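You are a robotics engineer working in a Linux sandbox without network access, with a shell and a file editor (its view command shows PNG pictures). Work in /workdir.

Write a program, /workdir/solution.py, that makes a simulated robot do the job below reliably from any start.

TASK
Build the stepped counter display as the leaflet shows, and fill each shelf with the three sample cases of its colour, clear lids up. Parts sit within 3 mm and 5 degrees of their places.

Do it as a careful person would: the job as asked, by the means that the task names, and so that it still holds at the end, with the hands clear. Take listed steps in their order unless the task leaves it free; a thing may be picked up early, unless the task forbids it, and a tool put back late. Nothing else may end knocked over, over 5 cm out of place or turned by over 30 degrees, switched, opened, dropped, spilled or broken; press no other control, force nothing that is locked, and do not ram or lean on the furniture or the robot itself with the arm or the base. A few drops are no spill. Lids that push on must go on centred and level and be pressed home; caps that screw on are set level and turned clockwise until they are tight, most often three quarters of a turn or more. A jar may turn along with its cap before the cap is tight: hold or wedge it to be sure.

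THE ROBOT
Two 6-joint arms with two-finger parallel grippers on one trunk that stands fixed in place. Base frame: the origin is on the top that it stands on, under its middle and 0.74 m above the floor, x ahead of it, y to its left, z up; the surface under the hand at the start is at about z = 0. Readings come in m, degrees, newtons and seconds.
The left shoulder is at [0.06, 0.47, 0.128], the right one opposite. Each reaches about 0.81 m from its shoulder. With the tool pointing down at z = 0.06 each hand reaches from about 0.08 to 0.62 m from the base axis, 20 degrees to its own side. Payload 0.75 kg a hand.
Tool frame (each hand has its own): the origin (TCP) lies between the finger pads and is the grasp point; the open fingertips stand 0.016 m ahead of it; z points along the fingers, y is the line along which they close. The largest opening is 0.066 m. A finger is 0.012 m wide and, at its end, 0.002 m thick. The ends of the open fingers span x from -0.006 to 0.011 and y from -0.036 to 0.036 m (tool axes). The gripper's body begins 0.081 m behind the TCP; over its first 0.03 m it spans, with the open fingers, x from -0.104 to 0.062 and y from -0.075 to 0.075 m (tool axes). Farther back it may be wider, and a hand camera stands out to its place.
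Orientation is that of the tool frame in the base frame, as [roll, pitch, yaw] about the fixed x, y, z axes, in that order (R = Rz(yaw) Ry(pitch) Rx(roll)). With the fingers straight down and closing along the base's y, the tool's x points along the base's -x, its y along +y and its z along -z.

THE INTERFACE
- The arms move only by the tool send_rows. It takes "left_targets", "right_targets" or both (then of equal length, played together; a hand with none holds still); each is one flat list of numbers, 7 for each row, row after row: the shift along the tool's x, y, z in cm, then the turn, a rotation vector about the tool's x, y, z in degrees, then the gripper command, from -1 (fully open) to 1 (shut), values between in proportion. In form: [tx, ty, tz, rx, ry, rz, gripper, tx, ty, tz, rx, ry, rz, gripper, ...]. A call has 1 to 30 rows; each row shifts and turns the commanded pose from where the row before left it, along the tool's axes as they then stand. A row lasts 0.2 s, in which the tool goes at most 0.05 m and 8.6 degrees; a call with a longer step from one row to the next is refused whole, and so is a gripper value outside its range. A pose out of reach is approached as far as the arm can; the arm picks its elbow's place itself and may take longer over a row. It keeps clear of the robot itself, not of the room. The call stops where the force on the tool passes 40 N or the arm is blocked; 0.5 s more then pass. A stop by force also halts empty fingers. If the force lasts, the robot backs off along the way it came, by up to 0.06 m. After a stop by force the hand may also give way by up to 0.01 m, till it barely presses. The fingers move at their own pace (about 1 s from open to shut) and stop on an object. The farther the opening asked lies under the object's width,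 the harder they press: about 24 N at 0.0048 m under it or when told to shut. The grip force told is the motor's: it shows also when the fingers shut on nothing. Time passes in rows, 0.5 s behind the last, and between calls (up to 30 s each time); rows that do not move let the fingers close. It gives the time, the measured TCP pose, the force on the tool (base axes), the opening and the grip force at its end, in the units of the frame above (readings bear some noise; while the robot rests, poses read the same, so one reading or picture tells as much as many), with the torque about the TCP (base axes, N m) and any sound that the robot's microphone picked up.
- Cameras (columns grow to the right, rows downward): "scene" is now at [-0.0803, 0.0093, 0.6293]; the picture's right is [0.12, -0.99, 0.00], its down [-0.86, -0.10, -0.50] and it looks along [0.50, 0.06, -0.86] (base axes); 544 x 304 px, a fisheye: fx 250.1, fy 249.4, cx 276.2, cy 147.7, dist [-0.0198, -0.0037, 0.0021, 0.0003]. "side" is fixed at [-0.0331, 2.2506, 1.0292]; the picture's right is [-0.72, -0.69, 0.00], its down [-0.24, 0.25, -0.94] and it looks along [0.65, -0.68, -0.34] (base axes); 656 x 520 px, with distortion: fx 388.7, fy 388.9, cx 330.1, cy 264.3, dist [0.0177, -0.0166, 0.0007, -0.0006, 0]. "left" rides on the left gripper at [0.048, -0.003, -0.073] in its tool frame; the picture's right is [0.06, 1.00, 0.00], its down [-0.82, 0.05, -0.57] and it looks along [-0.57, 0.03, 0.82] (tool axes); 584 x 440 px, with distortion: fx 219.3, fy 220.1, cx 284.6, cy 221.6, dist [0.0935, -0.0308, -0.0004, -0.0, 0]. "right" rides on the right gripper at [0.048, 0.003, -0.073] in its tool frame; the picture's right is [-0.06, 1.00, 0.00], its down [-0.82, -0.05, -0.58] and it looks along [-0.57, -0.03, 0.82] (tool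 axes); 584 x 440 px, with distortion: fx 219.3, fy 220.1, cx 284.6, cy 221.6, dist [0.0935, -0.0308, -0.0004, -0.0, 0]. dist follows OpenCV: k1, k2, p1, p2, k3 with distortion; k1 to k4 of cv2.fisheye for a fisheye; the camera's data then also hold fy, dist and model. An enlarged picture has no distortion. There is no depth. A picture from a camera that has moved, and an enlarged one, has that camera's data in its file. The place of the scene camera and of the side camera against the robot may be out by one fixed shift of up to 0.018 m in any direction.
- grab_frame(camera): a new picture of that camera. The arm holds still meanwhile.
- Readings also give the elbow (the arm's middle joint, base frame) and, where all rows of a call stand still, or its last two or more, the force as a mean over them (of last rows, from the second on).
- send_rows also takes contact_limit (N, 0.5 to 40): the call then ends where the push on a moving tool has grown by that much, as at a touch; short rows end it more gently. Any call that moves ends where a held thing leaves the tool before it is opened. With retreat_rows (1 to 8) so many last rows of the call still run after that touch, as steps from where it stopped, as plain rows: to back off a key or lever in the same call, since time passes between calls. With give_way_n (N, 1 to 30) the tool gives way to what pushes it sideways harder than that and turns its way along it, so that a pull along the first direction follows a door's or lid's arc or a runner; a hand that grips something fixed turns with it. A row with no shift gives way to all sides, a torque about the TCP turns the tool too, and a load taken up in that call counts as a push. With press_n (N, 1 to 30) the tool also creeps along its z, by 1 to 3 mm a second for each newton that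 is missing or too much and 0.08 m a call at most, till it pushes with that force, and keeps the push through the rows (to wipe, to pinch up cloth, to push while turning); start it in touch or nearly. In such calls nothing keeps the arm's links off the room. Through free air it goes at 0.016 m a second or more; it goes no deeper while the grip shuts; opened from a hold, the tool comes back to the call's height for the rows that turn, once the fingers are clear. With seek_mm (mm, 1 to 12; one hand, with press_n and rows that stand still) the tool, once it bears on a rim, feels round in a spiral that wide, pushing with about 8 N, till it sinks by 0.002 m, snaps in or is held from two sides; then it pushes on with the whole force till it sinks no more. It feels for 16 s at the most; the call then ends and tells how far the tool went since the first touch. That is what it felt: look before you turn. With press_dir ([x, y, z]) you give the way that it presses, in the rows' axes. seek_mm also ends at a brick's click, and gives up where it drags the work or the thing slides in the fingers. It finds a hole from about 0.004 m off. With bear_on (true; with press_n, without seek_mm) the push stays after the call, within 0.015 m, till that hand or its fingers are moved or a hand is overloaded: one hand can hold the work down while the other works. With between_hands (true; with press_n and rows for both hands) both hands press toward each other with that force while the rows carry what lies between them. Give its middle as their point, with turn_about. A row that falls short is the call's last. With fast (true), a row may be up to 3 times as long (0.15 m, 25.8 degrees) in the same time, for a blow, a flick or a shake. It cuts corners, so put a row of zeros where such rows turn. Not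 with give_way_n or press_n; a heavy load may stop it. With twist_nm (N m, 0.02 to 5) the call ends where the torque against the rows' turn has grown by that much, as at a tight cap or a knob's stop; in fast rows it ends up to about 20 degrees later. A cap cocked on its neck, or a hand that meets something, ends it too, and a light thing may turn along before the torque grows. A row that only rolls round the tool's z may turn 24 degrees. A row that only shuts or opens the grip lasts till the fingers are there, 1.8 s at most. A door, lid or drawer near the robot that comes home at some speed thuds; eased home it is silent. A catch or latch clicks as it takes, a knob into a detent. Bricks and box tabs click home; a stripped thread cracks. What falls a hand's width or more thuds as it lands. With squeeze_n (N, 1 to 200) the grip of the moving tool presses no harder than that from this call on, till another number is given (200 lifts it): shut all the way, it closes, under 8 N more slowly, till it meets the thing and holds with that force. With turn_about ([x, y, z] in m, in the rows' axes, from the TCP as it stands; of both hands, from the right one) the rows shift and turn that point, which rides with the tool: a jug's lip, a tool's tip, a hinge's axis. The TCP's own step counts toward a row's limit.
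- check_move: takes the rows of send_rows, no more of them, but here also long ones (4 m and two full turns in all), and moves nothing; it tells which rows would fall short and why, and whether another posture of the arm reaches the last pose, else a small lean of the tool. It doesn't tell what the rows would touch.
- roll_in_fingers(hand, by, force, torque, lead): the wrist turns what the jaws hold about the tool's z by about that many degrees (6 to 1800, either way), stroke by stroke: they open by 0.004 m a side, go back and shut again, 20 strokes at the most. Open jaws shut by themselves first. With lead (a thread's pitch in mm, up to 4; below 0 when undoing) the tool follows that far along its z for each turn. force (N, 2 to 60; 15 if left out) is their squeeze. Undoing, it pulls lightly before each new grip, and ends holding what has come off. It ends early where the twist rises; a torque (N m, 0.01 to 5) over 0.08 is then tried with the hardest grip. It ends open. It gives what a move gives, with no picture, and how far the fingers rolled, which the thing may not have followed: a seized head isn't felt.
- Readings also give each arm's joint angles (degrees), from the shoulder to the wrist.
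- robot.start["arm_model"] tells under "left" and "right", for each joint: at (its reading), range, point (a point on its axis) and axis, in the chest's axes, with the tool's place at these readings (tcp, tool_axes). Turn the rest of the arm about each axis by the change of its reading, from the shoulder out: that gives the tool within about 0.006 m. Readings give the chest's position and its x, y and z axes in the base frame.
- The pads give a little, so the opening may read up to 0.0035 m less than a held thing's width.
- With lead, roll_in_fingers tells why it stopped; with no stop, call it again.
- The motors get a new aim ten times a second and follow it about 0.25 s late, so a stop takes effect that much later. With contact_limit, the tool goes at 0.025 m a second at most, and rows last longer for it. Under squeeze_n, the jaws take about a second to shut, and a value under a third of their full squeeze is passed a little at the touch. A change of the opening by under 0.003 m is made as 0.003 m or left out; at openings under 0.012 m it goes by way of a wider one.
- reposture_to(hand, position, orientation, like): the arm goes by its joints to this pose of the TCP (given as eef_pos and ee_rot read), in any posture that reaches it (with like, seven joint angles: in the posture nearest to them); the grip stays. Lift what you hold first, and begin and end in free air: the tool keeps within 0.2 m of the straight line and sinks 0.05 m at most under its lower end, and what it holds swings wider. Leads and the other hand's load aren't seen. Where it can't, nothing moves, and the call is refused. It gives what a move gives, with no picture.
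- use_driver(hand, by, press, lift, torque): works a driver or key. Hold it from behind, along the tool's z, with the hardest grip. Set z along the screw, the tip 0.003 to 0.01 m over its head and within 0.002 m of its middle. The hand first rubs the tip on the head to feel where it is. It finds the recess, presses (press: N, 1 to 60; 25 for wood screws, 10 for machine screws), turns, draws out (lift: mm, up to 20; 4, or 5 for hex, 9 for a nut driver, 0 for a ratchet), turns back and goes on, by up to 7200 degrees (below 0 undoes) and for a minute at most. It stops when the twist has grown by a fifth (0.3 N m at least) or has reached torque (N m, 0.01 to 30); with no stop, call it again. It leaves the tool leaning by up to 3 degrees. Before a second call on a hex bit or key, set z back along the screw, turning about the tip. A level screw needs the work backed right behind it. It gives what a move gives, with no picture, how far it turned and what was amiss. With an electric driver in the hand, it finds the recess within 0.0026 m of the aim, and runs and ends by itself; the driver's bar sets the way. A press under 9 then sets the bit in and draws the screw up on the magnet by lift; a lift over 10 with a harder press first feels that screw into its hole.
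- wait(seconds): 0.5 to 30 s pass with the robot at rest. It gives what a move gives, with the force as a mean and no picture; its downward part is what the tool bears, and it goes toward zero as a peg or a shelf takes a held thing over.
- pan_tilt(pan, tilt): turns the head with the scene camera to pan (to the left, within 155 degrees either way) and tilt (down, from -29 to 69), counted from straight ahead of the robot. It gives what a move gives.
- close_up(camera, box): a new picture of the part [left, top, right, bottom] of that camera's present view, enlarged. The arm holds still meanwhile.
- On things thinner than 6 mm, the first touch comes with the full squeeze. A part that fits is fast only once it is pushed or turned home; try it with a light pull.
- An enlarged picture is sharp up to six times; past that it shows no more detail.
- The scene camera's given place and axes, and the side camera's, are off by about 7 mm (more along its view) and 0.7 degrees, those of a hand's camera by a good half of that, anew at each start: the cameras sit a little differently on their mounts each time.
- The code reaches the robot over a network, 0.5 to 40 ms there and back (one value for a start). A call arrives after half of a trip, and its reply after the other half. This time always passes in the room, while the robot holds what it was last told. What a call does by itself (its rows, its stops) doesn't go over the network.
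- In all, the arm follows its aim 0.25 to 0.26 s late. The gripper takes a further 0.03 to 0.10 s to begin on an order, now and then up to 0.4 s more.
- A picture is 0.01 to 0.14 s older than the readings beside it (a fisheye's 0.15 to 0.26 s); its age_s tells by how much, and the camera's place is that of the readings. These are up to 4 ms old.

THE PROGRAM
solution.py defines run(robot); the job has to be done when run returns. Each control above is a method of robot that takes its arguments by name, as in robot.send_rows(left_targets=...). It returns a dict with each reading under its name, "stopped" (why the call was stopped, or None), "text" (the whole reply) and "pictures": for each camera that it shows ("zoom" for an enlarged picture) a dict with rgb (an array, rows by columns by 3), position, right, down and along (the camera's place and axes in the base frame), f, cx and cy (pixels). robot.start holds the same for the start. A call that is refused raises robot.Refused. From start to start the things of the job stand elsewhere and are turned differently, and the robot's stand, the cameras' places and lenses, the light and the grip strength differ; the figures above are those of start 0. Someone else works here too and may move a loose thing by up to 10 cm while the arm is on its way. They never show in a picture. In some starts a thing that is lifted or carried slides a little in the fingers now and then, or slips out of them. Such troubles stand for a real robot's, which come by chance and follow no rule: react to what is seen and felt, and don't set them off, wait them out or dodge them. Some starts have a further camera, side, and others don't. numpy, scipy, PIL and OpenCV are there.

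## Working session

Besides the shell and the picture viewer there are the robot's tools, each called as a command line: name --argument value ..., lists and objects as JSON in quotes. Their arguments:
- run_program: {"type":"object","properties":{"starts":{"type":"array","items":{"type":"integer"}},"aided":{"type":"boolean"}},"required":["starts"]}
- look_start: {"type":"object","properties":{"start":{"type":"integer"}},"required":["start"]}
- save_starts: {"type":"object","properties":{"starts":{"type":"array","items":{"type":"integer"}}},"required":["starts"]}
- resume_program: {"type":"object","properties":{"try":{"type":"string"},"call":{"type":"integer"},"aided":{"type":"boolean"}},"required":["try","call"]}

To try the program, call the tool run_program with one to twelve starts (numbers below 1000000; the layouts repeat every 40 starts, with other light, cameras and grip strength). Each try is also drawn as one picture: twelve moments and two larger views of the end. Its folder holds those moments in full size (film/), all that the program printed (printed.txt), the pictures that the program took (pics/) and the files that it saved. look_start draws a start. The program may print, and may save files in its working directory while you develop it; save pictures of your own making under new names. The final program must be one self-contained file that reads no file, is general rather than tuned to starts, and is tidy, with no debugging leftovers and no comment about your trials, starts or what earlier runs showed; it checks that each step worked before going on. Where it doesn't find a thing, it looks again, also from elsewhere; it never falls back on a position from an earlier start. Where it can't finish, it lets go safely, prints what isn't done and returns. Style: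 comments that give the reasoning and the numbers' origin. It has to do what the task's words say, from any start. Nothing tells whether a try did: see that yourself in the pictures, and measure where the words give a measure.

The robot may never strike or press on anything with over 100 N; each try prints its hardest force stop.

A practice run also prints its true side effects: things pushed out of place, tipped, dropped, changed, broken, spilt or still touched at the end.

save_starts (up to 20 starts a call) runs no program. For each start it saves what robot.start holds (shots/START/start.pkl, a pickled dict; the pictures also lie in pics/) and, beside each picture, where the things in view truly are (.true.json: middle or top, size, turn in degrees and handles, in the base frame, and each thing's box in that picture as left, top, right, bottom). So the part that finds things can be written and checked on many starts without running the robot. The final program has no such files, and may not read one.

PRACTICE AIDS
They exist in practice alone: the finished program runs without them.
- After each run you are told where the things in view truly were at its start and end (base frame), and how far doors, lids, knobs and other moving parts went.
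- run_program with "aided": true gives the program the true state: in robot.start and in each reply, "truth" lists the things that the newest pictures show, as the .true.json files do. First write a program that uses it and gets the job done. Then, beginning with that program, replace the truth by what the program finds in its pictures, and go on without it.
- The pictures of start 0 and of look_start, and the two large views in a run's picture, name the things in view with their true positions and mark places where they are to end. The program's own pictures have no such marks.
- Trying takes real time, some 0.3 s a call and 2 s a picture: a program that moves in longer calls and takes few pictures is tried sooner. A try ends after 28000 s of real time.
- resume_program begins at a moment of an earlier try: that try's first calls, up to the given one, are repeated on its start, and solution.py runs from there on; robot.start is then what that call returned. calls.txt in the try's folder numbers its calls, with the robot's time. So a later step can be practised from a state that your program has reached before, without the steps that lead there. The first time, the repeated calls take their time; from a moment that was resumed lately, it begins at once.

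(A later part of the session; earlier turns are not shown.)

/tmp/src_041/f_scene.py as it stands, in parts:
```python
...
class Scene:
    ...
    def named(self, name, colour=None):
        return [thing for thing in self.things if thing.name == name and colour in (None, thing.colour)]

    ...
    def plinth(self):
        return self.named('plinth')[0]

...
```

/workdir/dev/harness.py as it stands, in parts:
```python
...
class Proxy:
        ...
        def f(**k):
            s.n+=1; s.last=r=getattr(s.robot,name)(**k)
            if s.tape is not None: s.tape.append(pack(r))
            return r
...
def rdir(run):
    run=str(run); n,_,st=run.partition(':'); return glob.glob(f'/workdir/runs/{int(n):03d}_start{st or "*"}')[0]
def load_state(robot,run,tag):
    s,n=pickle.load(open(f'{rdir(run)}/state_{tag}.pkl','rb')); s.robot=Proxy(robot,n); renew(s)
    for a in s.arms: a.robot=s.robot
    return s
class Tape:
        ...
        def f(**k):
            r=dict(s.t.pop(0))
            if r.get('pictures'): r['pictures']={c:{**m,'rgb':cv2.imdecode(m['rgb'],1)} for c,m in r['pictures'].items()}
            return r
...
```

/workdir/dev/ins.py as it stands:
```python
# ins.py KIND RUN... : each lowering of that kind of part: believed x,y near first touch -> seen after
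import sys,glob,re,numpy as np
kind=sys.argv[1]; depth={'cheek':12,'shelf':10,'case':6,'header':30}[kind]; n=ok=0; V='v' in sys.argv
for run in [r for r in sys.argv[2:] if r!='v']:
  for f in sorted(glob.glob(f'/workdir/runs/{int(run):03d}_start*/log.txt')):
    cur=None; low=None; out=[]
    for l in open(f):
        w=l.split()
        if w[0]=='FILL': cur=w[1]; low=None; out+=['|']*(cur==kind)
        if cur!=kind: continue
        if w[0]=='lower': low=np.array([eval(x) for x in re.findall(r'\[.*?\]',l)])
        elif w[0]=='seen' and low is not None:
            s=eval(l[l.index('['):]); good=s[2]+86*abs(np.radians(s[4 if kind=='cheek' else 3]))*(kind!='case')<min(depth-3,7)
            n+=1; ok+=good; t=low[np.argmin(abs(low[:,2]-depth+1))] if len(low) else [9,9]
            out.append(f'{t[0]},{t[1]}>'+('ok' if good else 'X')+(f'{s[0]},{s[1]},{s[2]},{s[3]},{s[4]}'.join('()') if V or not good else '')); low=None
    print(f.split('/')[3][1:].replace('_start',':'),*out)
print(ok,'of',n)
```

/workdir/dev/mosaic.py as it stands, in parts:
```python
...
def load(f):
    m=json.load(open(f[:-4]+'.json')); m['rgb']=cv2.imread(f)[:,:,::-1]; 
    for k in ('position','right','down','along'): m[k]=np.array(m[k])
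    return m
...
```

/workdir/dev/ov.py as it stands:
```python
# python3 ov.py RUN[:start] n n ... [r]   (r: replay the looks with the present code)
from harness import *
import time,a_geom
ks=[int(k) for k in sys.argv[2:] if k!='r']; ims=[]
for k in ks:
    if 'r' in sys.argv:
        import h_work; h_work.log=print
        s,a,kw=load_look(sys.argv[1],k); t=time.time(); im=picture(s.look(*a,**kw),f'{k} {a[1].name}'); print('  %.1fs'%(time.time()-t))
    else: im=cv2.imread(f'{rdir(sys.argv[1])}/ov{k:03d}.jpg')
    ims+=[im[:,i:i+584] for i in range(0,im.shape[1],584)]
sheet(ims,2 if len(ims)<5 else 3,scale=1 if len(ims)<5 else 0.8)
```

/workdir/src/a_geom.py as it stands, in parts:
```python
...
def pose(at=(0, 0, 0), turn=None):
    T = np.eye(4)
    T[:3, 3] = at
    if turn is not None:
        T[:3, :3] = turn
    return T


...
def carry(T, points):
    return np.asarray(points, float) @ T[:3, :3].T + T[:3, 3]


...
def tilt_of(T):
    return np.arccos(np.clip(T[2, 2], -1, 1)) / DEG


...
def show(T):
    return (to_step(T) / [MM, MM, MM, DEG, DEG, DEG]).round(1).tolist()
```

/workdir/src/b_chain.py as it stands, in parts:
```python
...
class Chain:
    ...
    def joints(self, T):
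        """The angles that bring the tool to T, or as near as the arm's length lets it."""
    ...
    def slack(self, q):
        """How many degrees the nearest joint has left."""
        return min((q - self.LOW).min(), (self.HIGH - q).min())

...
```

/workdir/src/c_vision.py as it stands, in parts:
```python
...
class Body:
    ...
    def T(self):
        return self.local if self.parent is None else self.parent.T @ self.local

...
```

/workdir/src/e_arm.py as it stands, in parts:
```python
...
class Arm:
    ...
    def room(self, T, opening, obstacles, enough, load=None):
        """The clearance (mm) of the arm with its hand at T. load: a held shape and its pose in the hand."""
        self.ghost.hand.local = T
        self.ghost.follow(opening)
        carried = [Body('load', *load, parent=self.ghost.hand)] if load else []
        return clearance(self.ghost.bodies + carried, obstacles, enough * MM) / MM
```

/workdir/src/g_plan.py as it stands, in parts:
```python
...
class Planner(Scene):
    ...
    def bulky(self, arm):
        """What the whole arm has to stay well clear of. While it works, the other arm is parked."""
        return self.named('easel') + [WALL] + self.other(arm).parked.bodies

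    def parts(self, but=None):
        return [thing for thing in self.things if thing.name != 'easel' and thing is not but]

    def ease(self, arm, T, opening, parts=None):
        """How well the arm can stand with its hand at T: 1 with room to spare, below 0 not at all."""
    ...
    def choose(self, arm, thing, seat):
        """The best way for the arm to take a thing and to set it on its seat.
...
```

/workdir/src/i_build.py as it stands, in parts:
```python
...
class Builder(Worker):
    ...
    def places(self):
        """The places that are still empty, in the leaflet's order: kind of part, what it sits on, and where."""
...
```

run_program --starts '[4,6,8,1,11,12]'

```text
start 4: the program ran to its end; ended at 624 s after 546 calls; force stops 0; side effects: none; picture: runs/044_start4/film.png
truly, at the start (base frame, m): display plinth middle [0.559, -0.041, 0.011], turned -7.0 degrees; stepped cheek middle [0.53, 0.137, 0.055], turned 90.0 degrees; stepped cheek middle [0.53, 0.185, 0.055], turned 90.0 degrees; display shelf middle [0.552, -0.333, 0.009], turned 74.0 degrees; sample case middle [0.53, 0.295, 0.013], turned 83.0 degrees; sample case middle [0.605, 0.235, 0.013], turned 83.0 degrees; sample case middle [0.536, 0.225, 0.013], turned 154.0 degrees; display shelf middle [0.481, -0.313, 0.009], turned 74.0 degrees; sample case middle [0.605, 0.355, 0.013], turned 93.0 degrees; sample case middle [0.363, 0.314, 0.009], turned -1.0 degrees; sample case middle [0.363, 0.252, 0.009], turned -86.0 degrees; display shelf middle [0.623, -0.354, 0.009], turned 74.0 degrees; sample case middle [0.43, 0.294, 0.013], turned 101.0 degrees; sample case middle [0.438, 0.373, 0.013], turned -7.0 degrees; sample case middle [0.605, 0.295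, 0.013], turned 88.0 degrees; header sign middle [0.421, -0.296, 0.042], turned 74.0 degrees
truly, at the end (base frame, m): display plinth middle [0.444, -0.036, 0.011], turned -149.0 degrees; stepped cheek middle [0.369, -0.082, 0.06], turned -149.0 degrees; stepped cheek middle [0.52, 0.009, 0.06], turned -149.0 degrees; display shelf middle [0.414, 0.014, 0.038], turned 31.0 degrees; sample case middle [0.367, -0.013, 0.046], turned 121.0 degrees; sample case middle [0.605, 0.235, 0.013], turned 83.0 degrees; sample case middle [0.536, 0.225, 0.013], turned 154.0 degrees; display shelf middle [0.44, -0.03, 0.06], turned -149.0 degrees; sample case middle [0.605, 0.355, 0.013], turned 93.0 degrees; sample case middle [0.363, 0.314, 0.009], turned -1.0 degrees; sample case middle [0.363, 0.252, 0.009], turned -86.0 degrees; display shelf middle [0.467, -0.074, 0.082], turned 31.0 degrees; sample case middle [0.43, 0.294, 0.013], turned 100.0 degrees; sample case middle [0.438, 0.373, 0.013], turned -7.0 degrees; sample case middle [0.605, 0.295, 0.013], turned 88.0 degrees; header sign middle [0.48, -0.291, 0.042], turned 60.0 degrees
Trying again: the plinth is not where it was
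Trying again: the shelf is not where it was
Trying again: no hand can bring the pink case to its place
Trying again: no hand can bring the pink case to its place
Trying again: no hand can bring the pink case to its place
Trying again: no hand can bring the pink case to its place
Trying again: no hand can bring the pink case to its place
Trying again: no hand can bring the pink case to its place
Trying again: no hand can bring the pink case to its place
Trying again: no hand can bring the pink case to its place
Trying again: no hand can bring the pink case to its place
Trying again: no hand can bring the pink case to its place
Giving up: no hand can bring the pink case to its place
Not in place: pink case, pink case, pink case, teal case, teal case, teal case, yellow case, yellow case, yellow case, blue header

start 6: the program ran to its end; ended at 539 s after 445 calls; force stops 14, the hardest at 40 N; side effects: none; picture: runs/044_start6/film.png
truly, at the start (base frame, m): display plinth middle [0.523, -0.034, 0.011], turned -90.0 degrees; stepped cheek middle [0.539, 0.135, 0.055], turned 89.0 degrees; stepped cheek middle [0.54, 0.183, 0.055], turned 89.0 degrees; display shelf middle [0.576, -0.333, 0.009], turned 93.0 degrees; sample case middle [0.542, 0.293, 0.013], turned 82.0 degrees; sample case middle [0.616, 0.232, 0.013], turned 82.0 degrees; sample case middle [0.457, 0.349, 0.013], turned 96.0 degrees; display shelf middle [0.502, -0.338, 0.009], turned 93.0 degrees; sample case middle [0.618, 0.352, 0.013], turned 92.0 degrees; sample case middle [0.466, 0.235, 0.013], turned 92.0 degrees; sample case middle [0.362, 0.289, 0.009], turned -158.0 degrees; display shelf middle [0.65, -0.329, 0.009], turned 93.0 degrees; sample case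 middle [0.604, 0.295, 0.013], turned 107.0 degrees; sample case middle [0.522, 0.371, 0.013], turned 14.0 degrees; sample case middle [0.525, 0.225, 0.013], turned -127.0 degrees; header sign middle [0.441, -0.341, 0.042], turned 93.0 degrees
truly, at the end (base frame, m): display plinth middle [0.431, -0.026, 0.011], turned 21.0 degrees; stepped cheek middle [0.513, 0.005, 0.06], turned -159.0 degrees; stepped cheek middle [0.349, -0.058, 0.06], turned -159.0 degrees; display shelf middle [0.41, 0.029, 0.038], turned 21.0 degrees; sample case middle [0.542, 0.293, 0.013], turned 82.0 degrees; sample case middle [0.616, 0.232, 0.013], turned 82.0 degrees; sample case middle [0.457, 0.349, 0.013], turned 96.0 degrees; display shelf middle [0.429, -0.019, 0.06], turned -159.0 degrees; sample case middle [0.618, 0.352, 0.013], turned 92.0 degrees; sample case middle [0.466, 0.235, 0.013], turned 92.0 degrees; sample case middle [0.362, 0.289, 0.009], turned -158.0 degrees; display shelf middle [0.65, -0.329, 0.009], turned 94.0 degrees; sample case middle [0.604, 0.295, 0.013], turned 107.0 degrees; sample case middle [0.522, 0.371, 0.013], turned 14.0 degrees; sample case middle [0.525, 0.225, 0.013], turned -127.0 degrees; header sign middle [0.441, -0.341, 0.042], turned 93.0 degrees
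ped: stopped in row 6 (right hand): the force on the tool passed its limit at 40 N (the readings are from after the stop); the commanded pose is now the measured one
Trying again: the right arm stopped: stopped in row 9 (right hand): the force on the tool passed its limit at 40 N (the readings are from after the stop); the commanded pose is now the measured one
Trying again: the right arm stopped: stopped in row 3 (right hand): the force on the tool passed its limit at 40 N (the readings are from after the stop); the commanded pose is now the measured one
Trying again: the right arm stopped: stopped in row 12 (right hand): the force on the tool passed its limit at 40 N (the readings are from after the stop); the commanded pose is now the measured one
Trying again: the right arm stopped: stopped in row 8 (right hand): the force on the tool passed its limit at 40 N (the readings are from after the stop); the commanded pose is now the measured one
Trying again: the right arm stopped: stopped in row 5 (right hand): the force on the tool passed its limit at 40 N (the readings are from after the stop); the commanded pose is now the measured one
Trying again: the right arm stopped: stopped in row 10 (right hand): the force on the tool passed its limit at 40 N (the readings are from after the stop); the commanded pose is now the measured one
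Trying again: the right arm stopped: stopped in row 9 (right hand): the force on the tool passed its limit at 40 N (the readings are from after the stop); the commanded pose is now the measured one
Giving up: the right arm stopped: stopped in row 9 (right hand): the force on the tool passed its limit at 40 N (the readings are from after the stop); the commanded pose is now the measured one
While letting go: the right arm stopped: stopped in row 5 (right hand): the force on the tool passed its limit at 40 N (the readings are from after the stop); the commanded pose is now the measured one
While letting go: the right arm stopped: stopped in row 6 (right hand): the force on the tool passed its limit at 40 N (the readings are from after the stop); the commanded pose is now the measured one
While letting go: the right arm stopped: stopped in row 3 (right hand): the force on the tool passed its limit at 40 N (the readings are from after the stop); the commanded pose is now the measured one
Not in place: yellow shelf, pink case, pink case, pink case, teal case, teal case, teal case, yellow case, yellow case, yellow case, blue header

start 8: the program ran to its end; ended at 981 s after 889 calls; force stops 0; side effects: none; picture: runs/044_start8/film.png
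truly, at the start (base frame, m): display plinth middle [0.604, 0.009, 0.011], turned -74.0 degrees; stepped cheek middle [0.53, 0.187, 0.055], turned 90.0 degrees; stepped cheek middle [0.53, 0.235, 0.055], turned 90.0 degrees; display shelf middle [0.534, -0.279, 0.009], turned 98.0 degrees; sample case middle [0.36, 0.414, 0.009], turned 157.0 degrees; sample case middle [0.605, 0.285, 0.013], turned 83.0 degrees; sample case middle [0.455, 0.405, 0.013], turned 83.0 degrees; display shelf middle [0.46, -0.29, 0.009], turned 98.0 degrees; sample case middle [0.527, 0.388, 0.013], turned -152.0 degrees; sample case middle [0.455, 0.285, 0.013], turned 93.0 degrees; sample case middle [0.53, 0.285, 0.013], turned 98.0 degrees; display shelf middle [0.607, -0.268, 0.009], turned 98.0 degrees; sample case middle [0.455, 0.345, 0.013], turned 98.0 degrees; sample case middle [0.365, 0.324, 0.009], turned 39.0 degrees; sample case middle [0.605, 0.345, 0.013], turned 88.0 degrees; header sign middle [0.399, -0.299, 0.042], turned 98.0 degrees
truly, at the end (base frame, m): display plinth middle [0.48, -0.002, 0.011], turned 40.0 degrees; stepped cheek middle [0.547, 0.055, 0.06], turned -140.0 degrees; stepped cheek middle [0.413, -0.059, 0.06], turned -140.0 degrees; display shelf middle [0.441, 0.044, 0.038], turned 40.0 degrees; sample case middle [0.481, 0.08, 0.046], turned -140.0 degrees; sample case middle [0.441, 0.045, 0.046], turned 40.0 degrees; sample case middle [0.399, 0.01, 0.046], turned 130.0 degrees; display shelf middle [0.474, 0.005, 0.06], turned 40.0 degrees; sample case middle [0.515, 0.04, 0.068], turned -50.0 degrees; sample case middle [0.433, -0.029, 0.068], turned 130.0 degrees; sample case middle [0.474, 0.005, 0.068], turned 130.0 degrees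; display shelf middle [0.508, -0.035, 0.082], turned 40.0 degrees; sample case middle [0.466, -0.07, 0.09], turned 130.0 degrees; sample case middle [0.549, 0.001, 0.09], turned -50.0 degrees; sample case middle [0.508, -0.035, 0.09], turned 130.0 degrees; header sign middle [0.53, -0.061, 0.119], turned 40.0 degrees
The display is built and filled.

start 1: the program ran to its end; ended at 927 s after 847 calls; force stops 0; side effects: none; picture: runs/044_start1/film.png
truly, at the start (base frame, m): display plinth middle [0.498, -0.008, 0.011], turned 84.0 degrees; stepped cheek middle [0.48, 0.187, 0.055], turned 90.0 degrees; stepped cheek middle [0.48, 0.235, 0.055], turned 90.0 degrees; display shelf middle [0.508, -0.296, 0.009], turned 80.0 degrees; sample case middle [0.48, 0.345, 0.013], turned 83.0 degrees; sample case middle [0.555, 0.285, 0.013], turned 83.0 degrees; sample case middle [0.384, 0.284, 0.013], turned -45.0 degrees; display shelf middle [0.435, -0.283, 0.009], turned 80.0 degrees; sample case middle [0.563, 0.419, 0.013], turned -130.0 degrees; sample case middle [0.31, 0.346, 0.009], turned 131.0 degrees; sample case middle [0.48, 0.285, 0.013], turned 98.0 degrees; display shelf middle [0.581, -0.31, 0.009], turned 80.0 degrees; sample case middle [0.405, 0.345, 0.013], turned 98.0 degrees; sample case middle [0.423, 0.418, 0.013], turned -31.0 degrees; sample case middle [0.555, 0.345, 0.013], turned 88.0 degrees; header sign middle [0.374, -0.272, 0.042], turned 80.0 degrees
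truly, at the end (base frame, m): display plinth middle [0.415, -0.001, 0.011], turned -151.0 degrees; stepped cheek middle [0.338, -0.044, 0.06], turned -151.0 degrees; stepped cheek middle [0.492, 0.042, 0.06], turned -151.0 degrees; display shelf middle [0.386, 0.051, 0.038], turned 29.0 degrees; sample case middle [0.434, 0.077, 0.046], turned 119.0 degrees; sample case middle [0.386, 0.051, 0.046], turned 119.0 degrees; sample case middle [0.339, 0.024, 0.046], turned 30.0 degrees; display shelf middle [0.411, 0.005, 0.06], turned -151.0 degrees; sample case middle [0.459, 0.031, 0.068], turned -60.0 degrees; sample case middle [0.365, -0.022, 0.068], turned -150.0 degrees; sample case middle [0.411, 0.005, 0.068], turned -150.0 degrees; display shelf middle [0.437, -0.04, 0.082], turned 29.0 degrees; sample case middle [0.485, -0.014, 0.09], turned 119.0 degrees; sample case middle [0.391, -0.067, 0.09], turned 30.0 degrees; sample case middle [0.438, -0.04, 0.09], turned 119.0 degrees; header sign middle [0.453, -0.068, 0.119], turned -151.0 degrees
The display is built and filled.

start 11: the program ran to its end; ended at 964 s after 892 calls; force stops 0; side effects: none; picture: runs/044_start11/film.png
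truly, at the start (base frame, m): display plinth middle [0.502, -0.019, 0.011], turned 81.0 degrees; stepped cheek middle [0.53, 0.187, 0.055], turned 90.0 degrees; stepped cheek middle [0.53, 0.235, 0.055], turned 90.0 degrees; display shelf middle [0.551, -0.315, 0.009], turned 100.0 degrees; sample case middle [0.53, 0.345, 0.013], turned 83.0 degrees; sample case middle [0.605, 0.285, 0.013], turned 83.0 degrees; sample case middle [0.439, 0.368, 0.013], turned -87.0 degrees; display shelf middle [0.478, -0.328, 0.009], turned 100.0 degrees; sample case middle [0.605, 0.405, 0.013], turned 93.0 degrees; sample case middle [0.362, 0.35, 0.009], turned 148.0 degrees; sample case middle [0.456, 0.276, 0.013], turned 119.0 degrees; display shelf middle [0.623, -0.302, 0.009], turned 100.0 degrees; sample case middle [0.361, 0.286, 0.009], turned 72.0 degrees; sample case middle [0.53, 0.405, 0.013], turned 88.0 degrees; sample case middle [0.605, 0.345, 0.013], turned 88.0 degrees; header sign middle [0.417, -0.339, 0.042], turned 100.0 degrees
truly, at the end (base frame, m): display plinth middle [0.479, 0.003, 0.011], turned -139.0 degrees; stepped cheek middle [0.413, -0.055, 0.06], turned -139.0 degrees; stepped cheek middle [0.546, 0.06, 0.06], turned -139.0 degrees; display shelf middle [0.441, 0.048, 0.038], turned 41.0 degrees; sample case middle [0.4, 0.013, 0.046], turned 131.0 degrees; sample case middle [0.441, 0.047, 0.046], turned -49.0 degrees; sample case middle [0.482, 0.083, 0.046], turned -49.0 degrees; display shelf middle [0.475, 0.008, 0.06], turned 41.0 degrees; sample case middle [0.516, 0.044, 0.068], turned 131.0 degrees; sample case middle [0.475, 0.008, 0.068], turned 131.0 degrees; sample case middle [0.434, -0.027, 0.068], turned -139.0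 degrees; display shelf middle [0.508, -0.032, 0.082], turned 41.0 degrees; sample case middle [0.508, -0.033, 0.09], turned -49.0 degrees; sample case middle [0.549, 0.003, 0.09], turned 131.0 degrees; sample case middle [0.468, -0.067, 0.09], turned 131.0 degrees; header sign middle [0.53, -0.056, 0.119], turned 41.0 degrees
The display is built and filled.

start 12: the program ran to its end; ended at 1052 s after 961 calls; force stops 0; side effects: none; picture: runs/044_start12/film.png
truly, at the start (base frame, m): display plinth middle [0.554, -0.078, 0.011], turned -110.0 degrees; stepped cheek middle [0.53, 0.137, 0.055], turned 90.0 degrees; stepped cheek middle [0.53, 0.185, 0.055], turned 90.0 degrees; display shelf middle [0.547, -0.365, 0.009], turned 95.0 degrees; sample case middle [0.521, 0.378, 0.013], turned 175.0 degrees; sample case middle [0.595, 0.293, 0.013], turned 78.0 degrees; sample case middle [0.44, 0.367, 0.013], turned -69.0 degrees; display shelf middle [0.473, -0.371, 0.009], turned 95.0 degrees; sample case middle [0.605, 0.355, 0.013], turned 93.0 degrees; sample case middle [0.455, 0.235, 0.013], turned 93.0 degrees; sample case middle [0.608, 0.235, 0.013], turned 0.0 degrees; display shelf middle [0.621, -0.359, 0.009], turned 95.0 degrees; sample case middle [0.455, 0.295, 0.013], turned 98.0 degrees; sample case middle [0.365, 0.279, 0.009], turned 119.0 degrees; sample case middle [0.516, 0.311, 0.013], turned -14.0 degrees; header sign middle [0.412, -0.376, 0.042], turned 95.0 degrees
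truly, at the end (base frame, m): display plinth middle [0.434, -0.044, 0.011], turned 40.0 degrees; stepped cheek middle [0.367, -0.1, 0.06], turned -140.0 degrees; stepped cheek middle [0.502, 0.012, 0.06], turned -140.0 degrees; display shelf middle [0.397, 0.002, 0.038], turned 40.0 degrees; sample case middle [0.439, 0.036, 0.046], turned -140.0 degrees; sample case middle [0.397, 0.002, 0.046], turned 130.0 degrees; sample case middle [0.356, -0.033, 0.046], turned 40.0 degrees; display shelf middle [0.43, -0.039, 0.06], turned 40.0 degrees; sample case middle [0.471, -0.004, 0.068], turned 130.0 degrees; sample case middle [0.388, -0.074, 0.068], turned -140.0 degrees; sample case middle [0.43, -0.039, 0.068], turned -50.0 degrees; display shelf middle [0.463, -0.079, 0.082], turned -140.0 degrees; sample case middle [0.422, -0.113, 0.09], turned 130.0 degrees; sample case middle [0.505, -0.044, 0.09], turned 39.0 degrees; sample case middle [0.463, -0.08, 0.09], turned 40.0 degrees; header sign middle [0.484, -0.103, 0.119], turned 39.0 degrees
The display is built and filled.
```

```bash
cd /workdir; python3 dev/ins.py cheek 44 | cut -c1-300; dev/lg 44:6 'easel|pushed|stand|now|stroke|FILL|TROUBLE|STATE|tray q' 150 | head -44
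```

```text
44:1 | 9,9>ok | 9,9>ok
44:11 | -0.2,-0.3>ok | 9,9>ok
44:12 | -1.9,1.0>ok | 9,9>ok
44:4 | -0.4,-0.0>ok | 9,9>ok
44:6 | -0.6,-0.4>X(2.8,0.4,4.7,-0.0,-3.7) -0.1,-0.4>ok | 9,9>ok
44:8 | -0.8,-0.7>ok | -0.3,-0.4>ok
12 of 13
easel [283.1 -48.3  -0.2] -11.5 0.73
STATE 1 call 21
look left tray q0.69 all0.69 [[36 198]]  by [-1.2 -16.7 -0.0 2.9 -1.3 -2.0] 
look right tray q0.90 all0.90 [[6 248]]  by [9.4 -15.4 2.3 3.2 2.0 -4.5] 
refind easel None q0.75 c1.00 [0.0 0.2 0.0 -0.0 -0.0 0.0] 
easel [0.0 0.0 0.0 0.0 0.0 0.0]
pushed [1.3 0.9 -1.7 -1.2 -0.6 0.1]
refind easel None q0.74 c1.00 [0.1 0.3 0.1 -0.0 -0.1 0.5] 
easel [-21.9 0.3 0.0 0.0 0.0 0.5]
pushed [0.2 -0.3 -2.0 -1.4 -0.4 0.2]
refind easel None q0.75 c1.00 [0.7 0.8 0.1 -0.0 -0.1 0.5] 
easel [-34.3 1.0 0.0 0.0 0.0 0.9]
stand 0.24 [420.0 -40.0 0.0 0.0 0.0 -70.0] -69.75666684477542
stroke right [4.5 88.0 29.5 0.0 180.0 0.0] 7 7
  now [420.6 -38.3 0.0 0.0 0.0 109.8] 0.2141225963619462
STATE 2 call 83
FILL cheek wood [0.0 -88.0 9.0] left 0.86 [530.8 121.6 4.0 0.0 0.0 -1.3] [-40.1 0.0 64.6 0.0 164.0 0.0]
STATE 3 call 175
FILL cheek wood [0.0 88.0 9.0] left 0.91 [532.2 169.8 3.9 0.0 0.0 -2.1] [-40.1 0.0 64.6 0.0 164.0 0.0]
STATE 4 call 227
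refind easel None q0.74 c1.00 [0.0 0.2 0.1 -0.0 -0.1 0.0] 
easel [-34.2 1.2 0.0 0.0 0.0 0.9]
stand 0.41 [420.0 -40.0 0.0 0.0 0.0 110.0] -179.88103445169622
stroke right [37.4 -88.0 29.9 -176.1 0.0 37.4] 11 18
  now [416.4 -37.4 0.0 0.0 0.0 179.7] -69.73101190372972
stroke right [4.5 88.0 29.5 0.0 180.0 0.0] 7 7
  now [421.8 -40.2 0.0 0.0 0.0 110.5] -0.5179131634524197
STATE 5 call 285
FILL shelf pink [60.0 0.0 33.0] right 0.58 [565.4 -347.5 4.0 -0.0 -0.0 -176.7] [0.0 26.9 19.8 124.7 124.7 -5.4]
STATE 6 call 335
FILL shelf teal [8.0 0.0 55.0] right 0.6 [491.3 -351.8 4.0 -0.0 0.0 3.1] [0.0 10.5 19.5 127.3 127.3 -0.0]
STATE 7 call 384
FILL shelf yellow [-44.0 0.0 77.0] right 0.45 [639.7 -343.0 4.0 -0.0 -0.0 3.0] [0.0 -28.3 20.0 -122.0 122.0 10.7]
TROUBLE the fingers do not get round the shelf
STATE 8 call 397
TROUBLE the right arm stopped: stopped in row 9 (right hand): the force on the tool passed its limit at 40 N (the readings are from after the stop); t
STATE 9 call 401
TROUBLE the right arm stopped: stopped in row 6 (right hand): the force on the tool passed its limit at 40 N (the readings are from after the stop); t
STATE 10 call 405
TROUBLE the right arm stopped: stopped in row 9 (right hand): the force on the tool passed its limit at 40 N (the readings are from after the stop); t
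STATE 11 call 409
TROUBLE the right arm stopped: stopped in row 3 (right hand): the force on the tool passed its limit at 40 N (the readings are from after the stop); t
STATE 12 call 413
TROUBLE the right arm stopped: stopped in row 12 (right hand): the force on the tool passed its limit at 40 N (the readings are from after the stop); 
```

```bash
cd /workdir; python3 -c "
import cv2,glob
fs=sorted(glob.glob('runs/044_start6/film/*.png')); print([f[-12:] for f in fs]); print(cv2.imread(fs[0]).shape)
im=cv2.imread('runs/044_start6/film.png'); print(im.shape); cv2.imwrite('dev/v/t.png',cv2.resize(im[-int(im.shape[0]*0.45):],None,fx=0.75,fy=0.75,interpolation=cv2.INTER_AREA))"
```

```text
['lm/00_0s.png', 'm/01_23s.png', 'm/02_48s.png', 'm/03_83s.png', '/04_108s.png', '/05_140s.png', '/06_174s.png', '/07_216s.png', '/08_278s.png', '/09_349s.png', '/10_444s.png', '/11_539s.png']
(400, 640, 3)
(1000, 1280, 3)
```

View /workdir/dev/v/t.png

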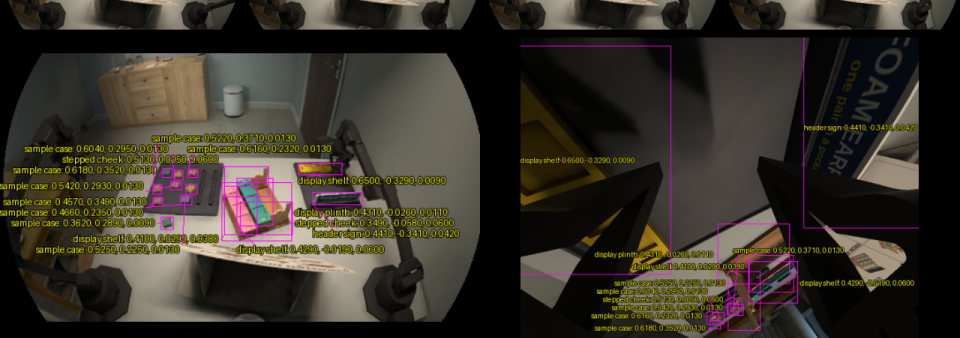

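```bash
cd /workdir; awk '/STATE 7 /,/STATE 9 /' runs/044_start6/log.txt | cut -c1-150 | sed 's/, / /g'; sed -n 396,406p runs/044_start6/calls.txt | tr '\n' ' '; cd dev; python3 - <<'E'
from harness import *
from i_build import *
for k in (8,9,10,11,12,13,14):
    s,n=pickle.load(open(f'{rdir("44:6")}/state_{k}.pkl','rb')); a=s.right
    print(k,show(a.hand.T),a.motors.joints(a.reading.T).round(),a.motors.joints(a.command).round(), 'wall',round(a.room(a.hand.T,a.opening,[WALL],200)))
E
```

```text
STATE 7 call 384
FILL shelf yellow [-44.0 0.0 77.0] right 0.45 [639.7 -343.0 4.0 -0.0 -0.0 3.0] [0.0 -28.3 20.0 -122.0 122.0 10.7]
   ov 35 after call 385
look right shelf q0.90 all0.91 [[110 110]]  by [0.0 0.8 0.3 -0.1 0.2 0.1] 
  steer [-1.1 8.7 -8.8 -0.3 0.3 0.2]
  steer [-0.3 3.6 -2.8 -0.2 0.4 0.3]
  steer [0.3 1.1 1.0 -0.3 0.5 0.4]
   ov 36 after call 389
look right shelf q0.91 all0.92 [[62 108]]  by [0.6 2.8 0.4 -0.1 0.1 0.1] 
  steer [-1.7 2.9 -11.1 -0.0 0.6 0.4]
  steer [-0.4 1.8 -3.1 -0.3 0.5 0.5]
  steer [-2.5 -2.1 -14.4 1.2 0.5 0.4]
  steer [2.0 1.1 12.2 -0.8 0.5 0.7]
  steer [-0.3 1.4 -2.8 -0.4 0.5 0.5]
  steer [-2.4 -2.0 -13.6 0.7 0.5 0.4]
at shelf [1.8 0.9 11.1 -0.5 0.4 0.7]
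TROUBLE the fingers do not get round the shelf
STATE 8 call 397
TROUBLE the right arm stopped: stopped in row 9 (right hand): the force on the tool passed its limit at 40 N (the readings are from after the stop); t
STATE 9 call 401
396 482.5 s send_rows 397 483.4 s send_rows 398 484.4 s wait 399 485.4 s wait 400 487.6 s send_rows 401 488.4 s reposture_to 402 489.4 s wait 403 490.4 s wait 404 492.1 s send_rows 405 492.8 s reposture_to 406 493.8 s wait 8 [640.6, -371.7, 12.7, -125.6, 119.7, 11.2] [  6.  64.  25.  13.  88. -82.] [  6.  62.  26.  13.  87. -82.] wall 51
9 [638.5, -372.4, 36.8, -125.5, 120.5, 11.3] [  6.  64.  20.  13.  93. -80.] [  6.  64.  20.  13.  93. -81.] wall 51
10 [625.5, -374.3, 33.4, -127.1, 123.0, 15.2] [  7.  64.  20.  13.  97. -80.] [  6.  63.  18.  13.  97. -80.] wall 51
11 [620.3, -375.5, 53.4, -127.1, 123.5, 15.8] [  6.  63.  19.  13. 100. -79.] [  6.  64.  18.  13. 100. -79.] wall 51
12 [612.9, -376.5, 33.3, 127.3, -125.1, -18.9] [  6.  64.  20.  13. 100. -79.] [  6.  63.  19.  13. 101. -79.] wall 51
13 [600.3, -378.3, 41.5, 124.7, -123.3, -22.1] [  6.  64.  19.  13. 105. -78.] [  6.  63.  18.  13. 105. -78.] wall 51
14 [594.7, -379.4, 63.1, 123.9, -123.2, -22.4] [  6.  63.  18.  13. 108. -77.] [  6.  63.  19.  13. 107. -77.] wall 51
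```

```bash
cd /workdir; dev/lg 44:4 '^easel|pushed|stand|now|stroke|FILL|TROUBLE|STATE|GONE' 130 | head -36; cd dev; cat > why.py <<'E'
# why.py RUN:start STATE [arms 0/1] [every]: why choose() finds no way
from harness import *
from i_build import *
class R:
    start=None; Refused=Exception
s=load_state(R(),sys.argv[1],sys.argv[2])
name,colour,base,seat=s.places()[0]; print(name,colour,show(seat)[:3],'plinth',show(s.plinth.T))
def detail(arm,T,op,parts):
    q=arm.chain.joints(T); sl=arm.chain.slack(q)
    if sl<0: return f'q {q.round().astype(int).tolist()}'
    rb=min((arm.room(T,op,[b],28),b.name) for b in s.bulky(arm)); rp=min((arm.room(T,op,[b],5),b.name) for b in parts)
    return f'slack {sl:.0f} {rb[1]} {rb[0]:.0f} {rp[1]} {rp[0]:.1f}'
arm=s.arms[int(sys.argv[3])]
for part in [p for p in s.named(name,colour) if p.seat is None]:
    _,ops,ways=GRIPS[name]; print(show(part.T))
    for hold,cost in ways[::int(sys.argv[4]) if len(sys.argv)>4 else 2]:
        a=max((s.ease(arm,part.T@f@hold,ops[-1]),detail(arm,part.T@f@hold,ops[-1],s.parts())) for f in part.shape.alike)
        b=max((s.ease(arm,base.T@seat@f@hold,ops[-1],s.parts(part)),detail(arm,base.T@seat@f@hold,ops[-1],s.parts(part))) for f in part.shape.alike)
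        print(' ',(carry(hold,TIP)/MM).round(0),round(tilt_of(hold@pose(turn=rot('x',180)))),'| take',a[1],'| set',b[1])
E
python3 why.py 44:4 11 0 2
```

```text
easel [ 287.1 -101.6    0.3] -3.1 0.76
STATE 1 call 22
stand 0.41 [440.0 -50.0 0.0 0.0 0.0 -60.0] 37.14891793853451
stroke right [1.1 88.0 30.1 0.0 168.0 0.0] 8 8
TROUBLE the plinth is not where it was
STATE 2 call 45
refind plinth wood q0.21 c0.82 [-19.4 32.8 1.2 -0.2 0.0 -3.0] GONE
stand 0.41 [440.0 -50.0 0.0 0.0 0.0 -60.0] 37.36131329115335
stroke right [1.1 88.0 30.1 0.0 168.0 0.0] 4 4
  now [438.3 -50.9 0.0 0.0 0.0 120.0] -0.003995710959259213
STATE 3 call 92
FILL cheek wood [0.0 -88.0 9.0] left 0.86 [530.5 172.7 4.0 0.0 0.0 -0.5] [-37.8 0.0 64.5 0.0 172.0 0.0]
STATE 4 call 141
FILL cheek wood [0.0 88.0 9.0] left 0.91 [530.0 124.6 3.9 -0.0 -0.0 -0.0] [-40.1 0.0 64.6 0.0 164.0 0.0]
STATE 5 call 190
stand 0.46 [440.0 -50.0 0.0 0.0 0.0 120.0] 179.97487623662136
stroke right [36.1 -88.0 30.1 0.0 168.0 -0.0] 10 18
  now [459.8 -48.3 0.0 0.0 0.0 39.8] 80.20270277348845
stroke left [33.9 88.0 30.1 -179.0 0.0 18.8] 9 9
  now [443.5 -48.5 0.0 0.0 0.0 120.7] -0.6659013078954672
STATE 6 call 248
FILL shelf pink [60.0 0.0 33.0] right 0.36 [549.7 -345.8 4.0 -0.0 0.0 163.9] [0.0 29.8 20.1 119.3 119.3 -15.7]
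STATE 7 call 299
FILL shelf teal [8.0 0.0 55.0] right 0.46 [479.1 -325.5 4.0 0.0 -0.0 164.1] [0.0 -26.9 19.8 -124.7 124.7 5.4]
TROUBLE the shelf is not where it was
STATE 8 call 303
refind header blue q0.37 c0.65 [-42.2 -10.8 -0.1 -0.0 -0.0 -4.8] GONE
refind shelf teal q0.61 c0.00 [13.9 6.0 0.0 0.0 0.0 -13.3] GONE
FILL shelf teal [8.0 0.0 55.0] right 0.46 [531.9 -334.9 4.0 -0.0 0.0 150.0] [0.0 -26.9 19.8 -124.7 124.7 5.4]
STATE 9 call 366
FILL shelf yellow [-44.0 0.0 77.0] right 0.59 [659.7 -406.8 4.0 -0.0 0.0 150.3] [0.0 26.9 19.8 124.7 124.7 -5.4]
STATE 10 call 422
FILL case pink [0.0 54.0 4.0] left 0.88 [530.1 281.6 4.0 0.0 0.0 83.0] [-4.5 0.0 27.0 -180.0 0.0 0.0]
STATE 11 call 469
FILL case pink [0.0 54.0 4.0] right 0 [367.7 -26.5 33.0 -2.3 -0.0 121.0] False
TROUBLE no hand can bring the pink case to its place
case pink [0.0, 54.0, 4.0] plinth [443.8, -48.7, -0.1, 0.1, -0.0, 120.7]
[367.7, -26.5, 33.0, -2.3, -0.0, 121.0]
  [ 0.  0. 11.] 0 | take slack 17 easel 28 shelf 0.5 | set slack 15 easel 28 case 5.0
  [ 0.  0. 11.] 10 | take slack 28 easel 28 shelf -0.4 | set slack 27 easel 28 shelf 4.2
  [ 0.  0. 11.] 20 | take slack 17 easel 8 shelf -3.1 | set slack 34 easel 28 shelf 3.4
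  [ 0.  0. 11.] 30 | take slack 20 easel 28 shelf -2.0 | set slack 23 easel 28 shelf 2.6
  [ 0.  0. 11.] 40 | take q [-58, 72, 11, 2, 135, -179] | set slack 6 easel 28 shelf 1.9
[604.9, 221.4, 4.0, 0.0, 0.0, -6.8]
  [ 0.  0. 11.] 0 | take slack 9 easel 28 case 4.8 | set slack 15 easel 28 case 4.8
  [ 0.  0. 11.] 10 | take slack 20 easel 28 case 4.7 | set slack 27 easel 28 shelf 4.2
  [ 0.  0. 11.] 20 | take slack 27 easel 28 case 4.8 | set slack 34 easel 28 shelf 3.4
  [ 0.  0. 11.] 30 | take slack 24 easel 28 case 4.7 | set slack 23 easel 28 shelf 2.6
  [ 0.  0. 11.] 40 | take slack 15 easel 28 case 4.7 | set slack 6 easel 28 shelf 1.9
[535.9, 212.8, 4.0, -0.0, 0.0, 63.9]
  [ 0.  0. 11.] 0 | take slack 25 easel 28 case 4.8 | set slack 15 easel 28 case 4.8
  [ 0.  0. 11.] 10 | take slack 26 easel 28 case 4.7 | set slack 27 easel 28 shelf 4.2
  [ 0.  0. 11.] 20 | take slack 30 easel 28 case 4.8 | set slack 34 easel 28 shelf 3.4
  [ 0.  0. 11.] 30 | take slack 22 easel 28 case 4.7 | set slack 23 easel 28 shelf 2.6
  [ 0.  0. 11.] 40 | take slack 20 easel 28 case 4.7 | set slack 6 easel 28 shelf 1.9
```

```bash
cd /workdir; awk '/STATE 10 /,/STATE 11 /' runs/044_start4/log.txt | grep -v steer | tail -9| cut -c1-190 | sed 's/, / /g'; grep -h PLACED runs/04[14]_start*/log.txt | awk '{print $2, $(NF-1), $NF}' | python3 -c "
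import sys,numpy as np,collections
d=collections.defaultdict(list)
for l in sys.stdin: k,a,b=l.split(); d[k].append((float(a),float(b)))
for k,v in d.items(): v=np.array(v); print(k,len(v),np.sort(v[:,0])[-8:],np.sort(v[:,1])[-6:],np.median(v,0))"; cd dev; k=$(awk '/STATE 10 /,/STATE 11 /' ../runs/044_start4/log.txt | grep "   ov" | tail -1 | awk '{print $2}'); python3 ov.py 44:4 $k
```

```text
  seen [-0.3 -1.3 15.3 0.2 0.3 -0.2]
  lower [-0.2 0.3 11.0] [-0.9 0.4 8.9] [-0.5 0.4 6.8] [0.5 0.5 2.0] [0.1 0.4 0.8]
   ov 46 after call 458
look left shelf q0.85 all0.68 [[177 177] [144 144] [199 199]] held0.58 by [-0.4 0.2 0.0 0.1 -0.0 0.0] [-0.3 0.4 0.2 0.5 -0.1 0.0]
  seen [-0.3 0.4 0.8 0.3 0.1 -0.3]
   ov 47 after call 465
look left case q0.44 all0.66 [[195 195] [205 210] [80 80]]  by [0.5 -0.1 -0.4 0.0 0.3 -0.1] 
PLACED case pink [-1.7 -0.1 -4.1 -1.0 1.8 0.2] 4.3 2.0
STATE 11 call 469
cheek 27 [0.8 0.9 1.  1.2 1.7 1.8 5.5 5.8] [0.5 1.1 1.4 1.7 3.9 3.9] [0.5 0.3]
shelf 32 [0.7 0.7 0.7 0.8 0.8 0.8 0.9 0.9] [0.3 0.3 0.3 0.3 0.4 0.4] [0.5 0.2]
case 83 [1.1 1.1 1.1 1.1 1.1 1.3 2.2 4.3] [ 1.7  1.7  1.8  1.8  2.  12.7] [0.8 0.4]
header 11 [0.9 1.  1.  1.1 1.3 1.7 2.4 3.1] [0.5 0.5 1.  1.4 2.  2.6] [1.  0.5]
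```

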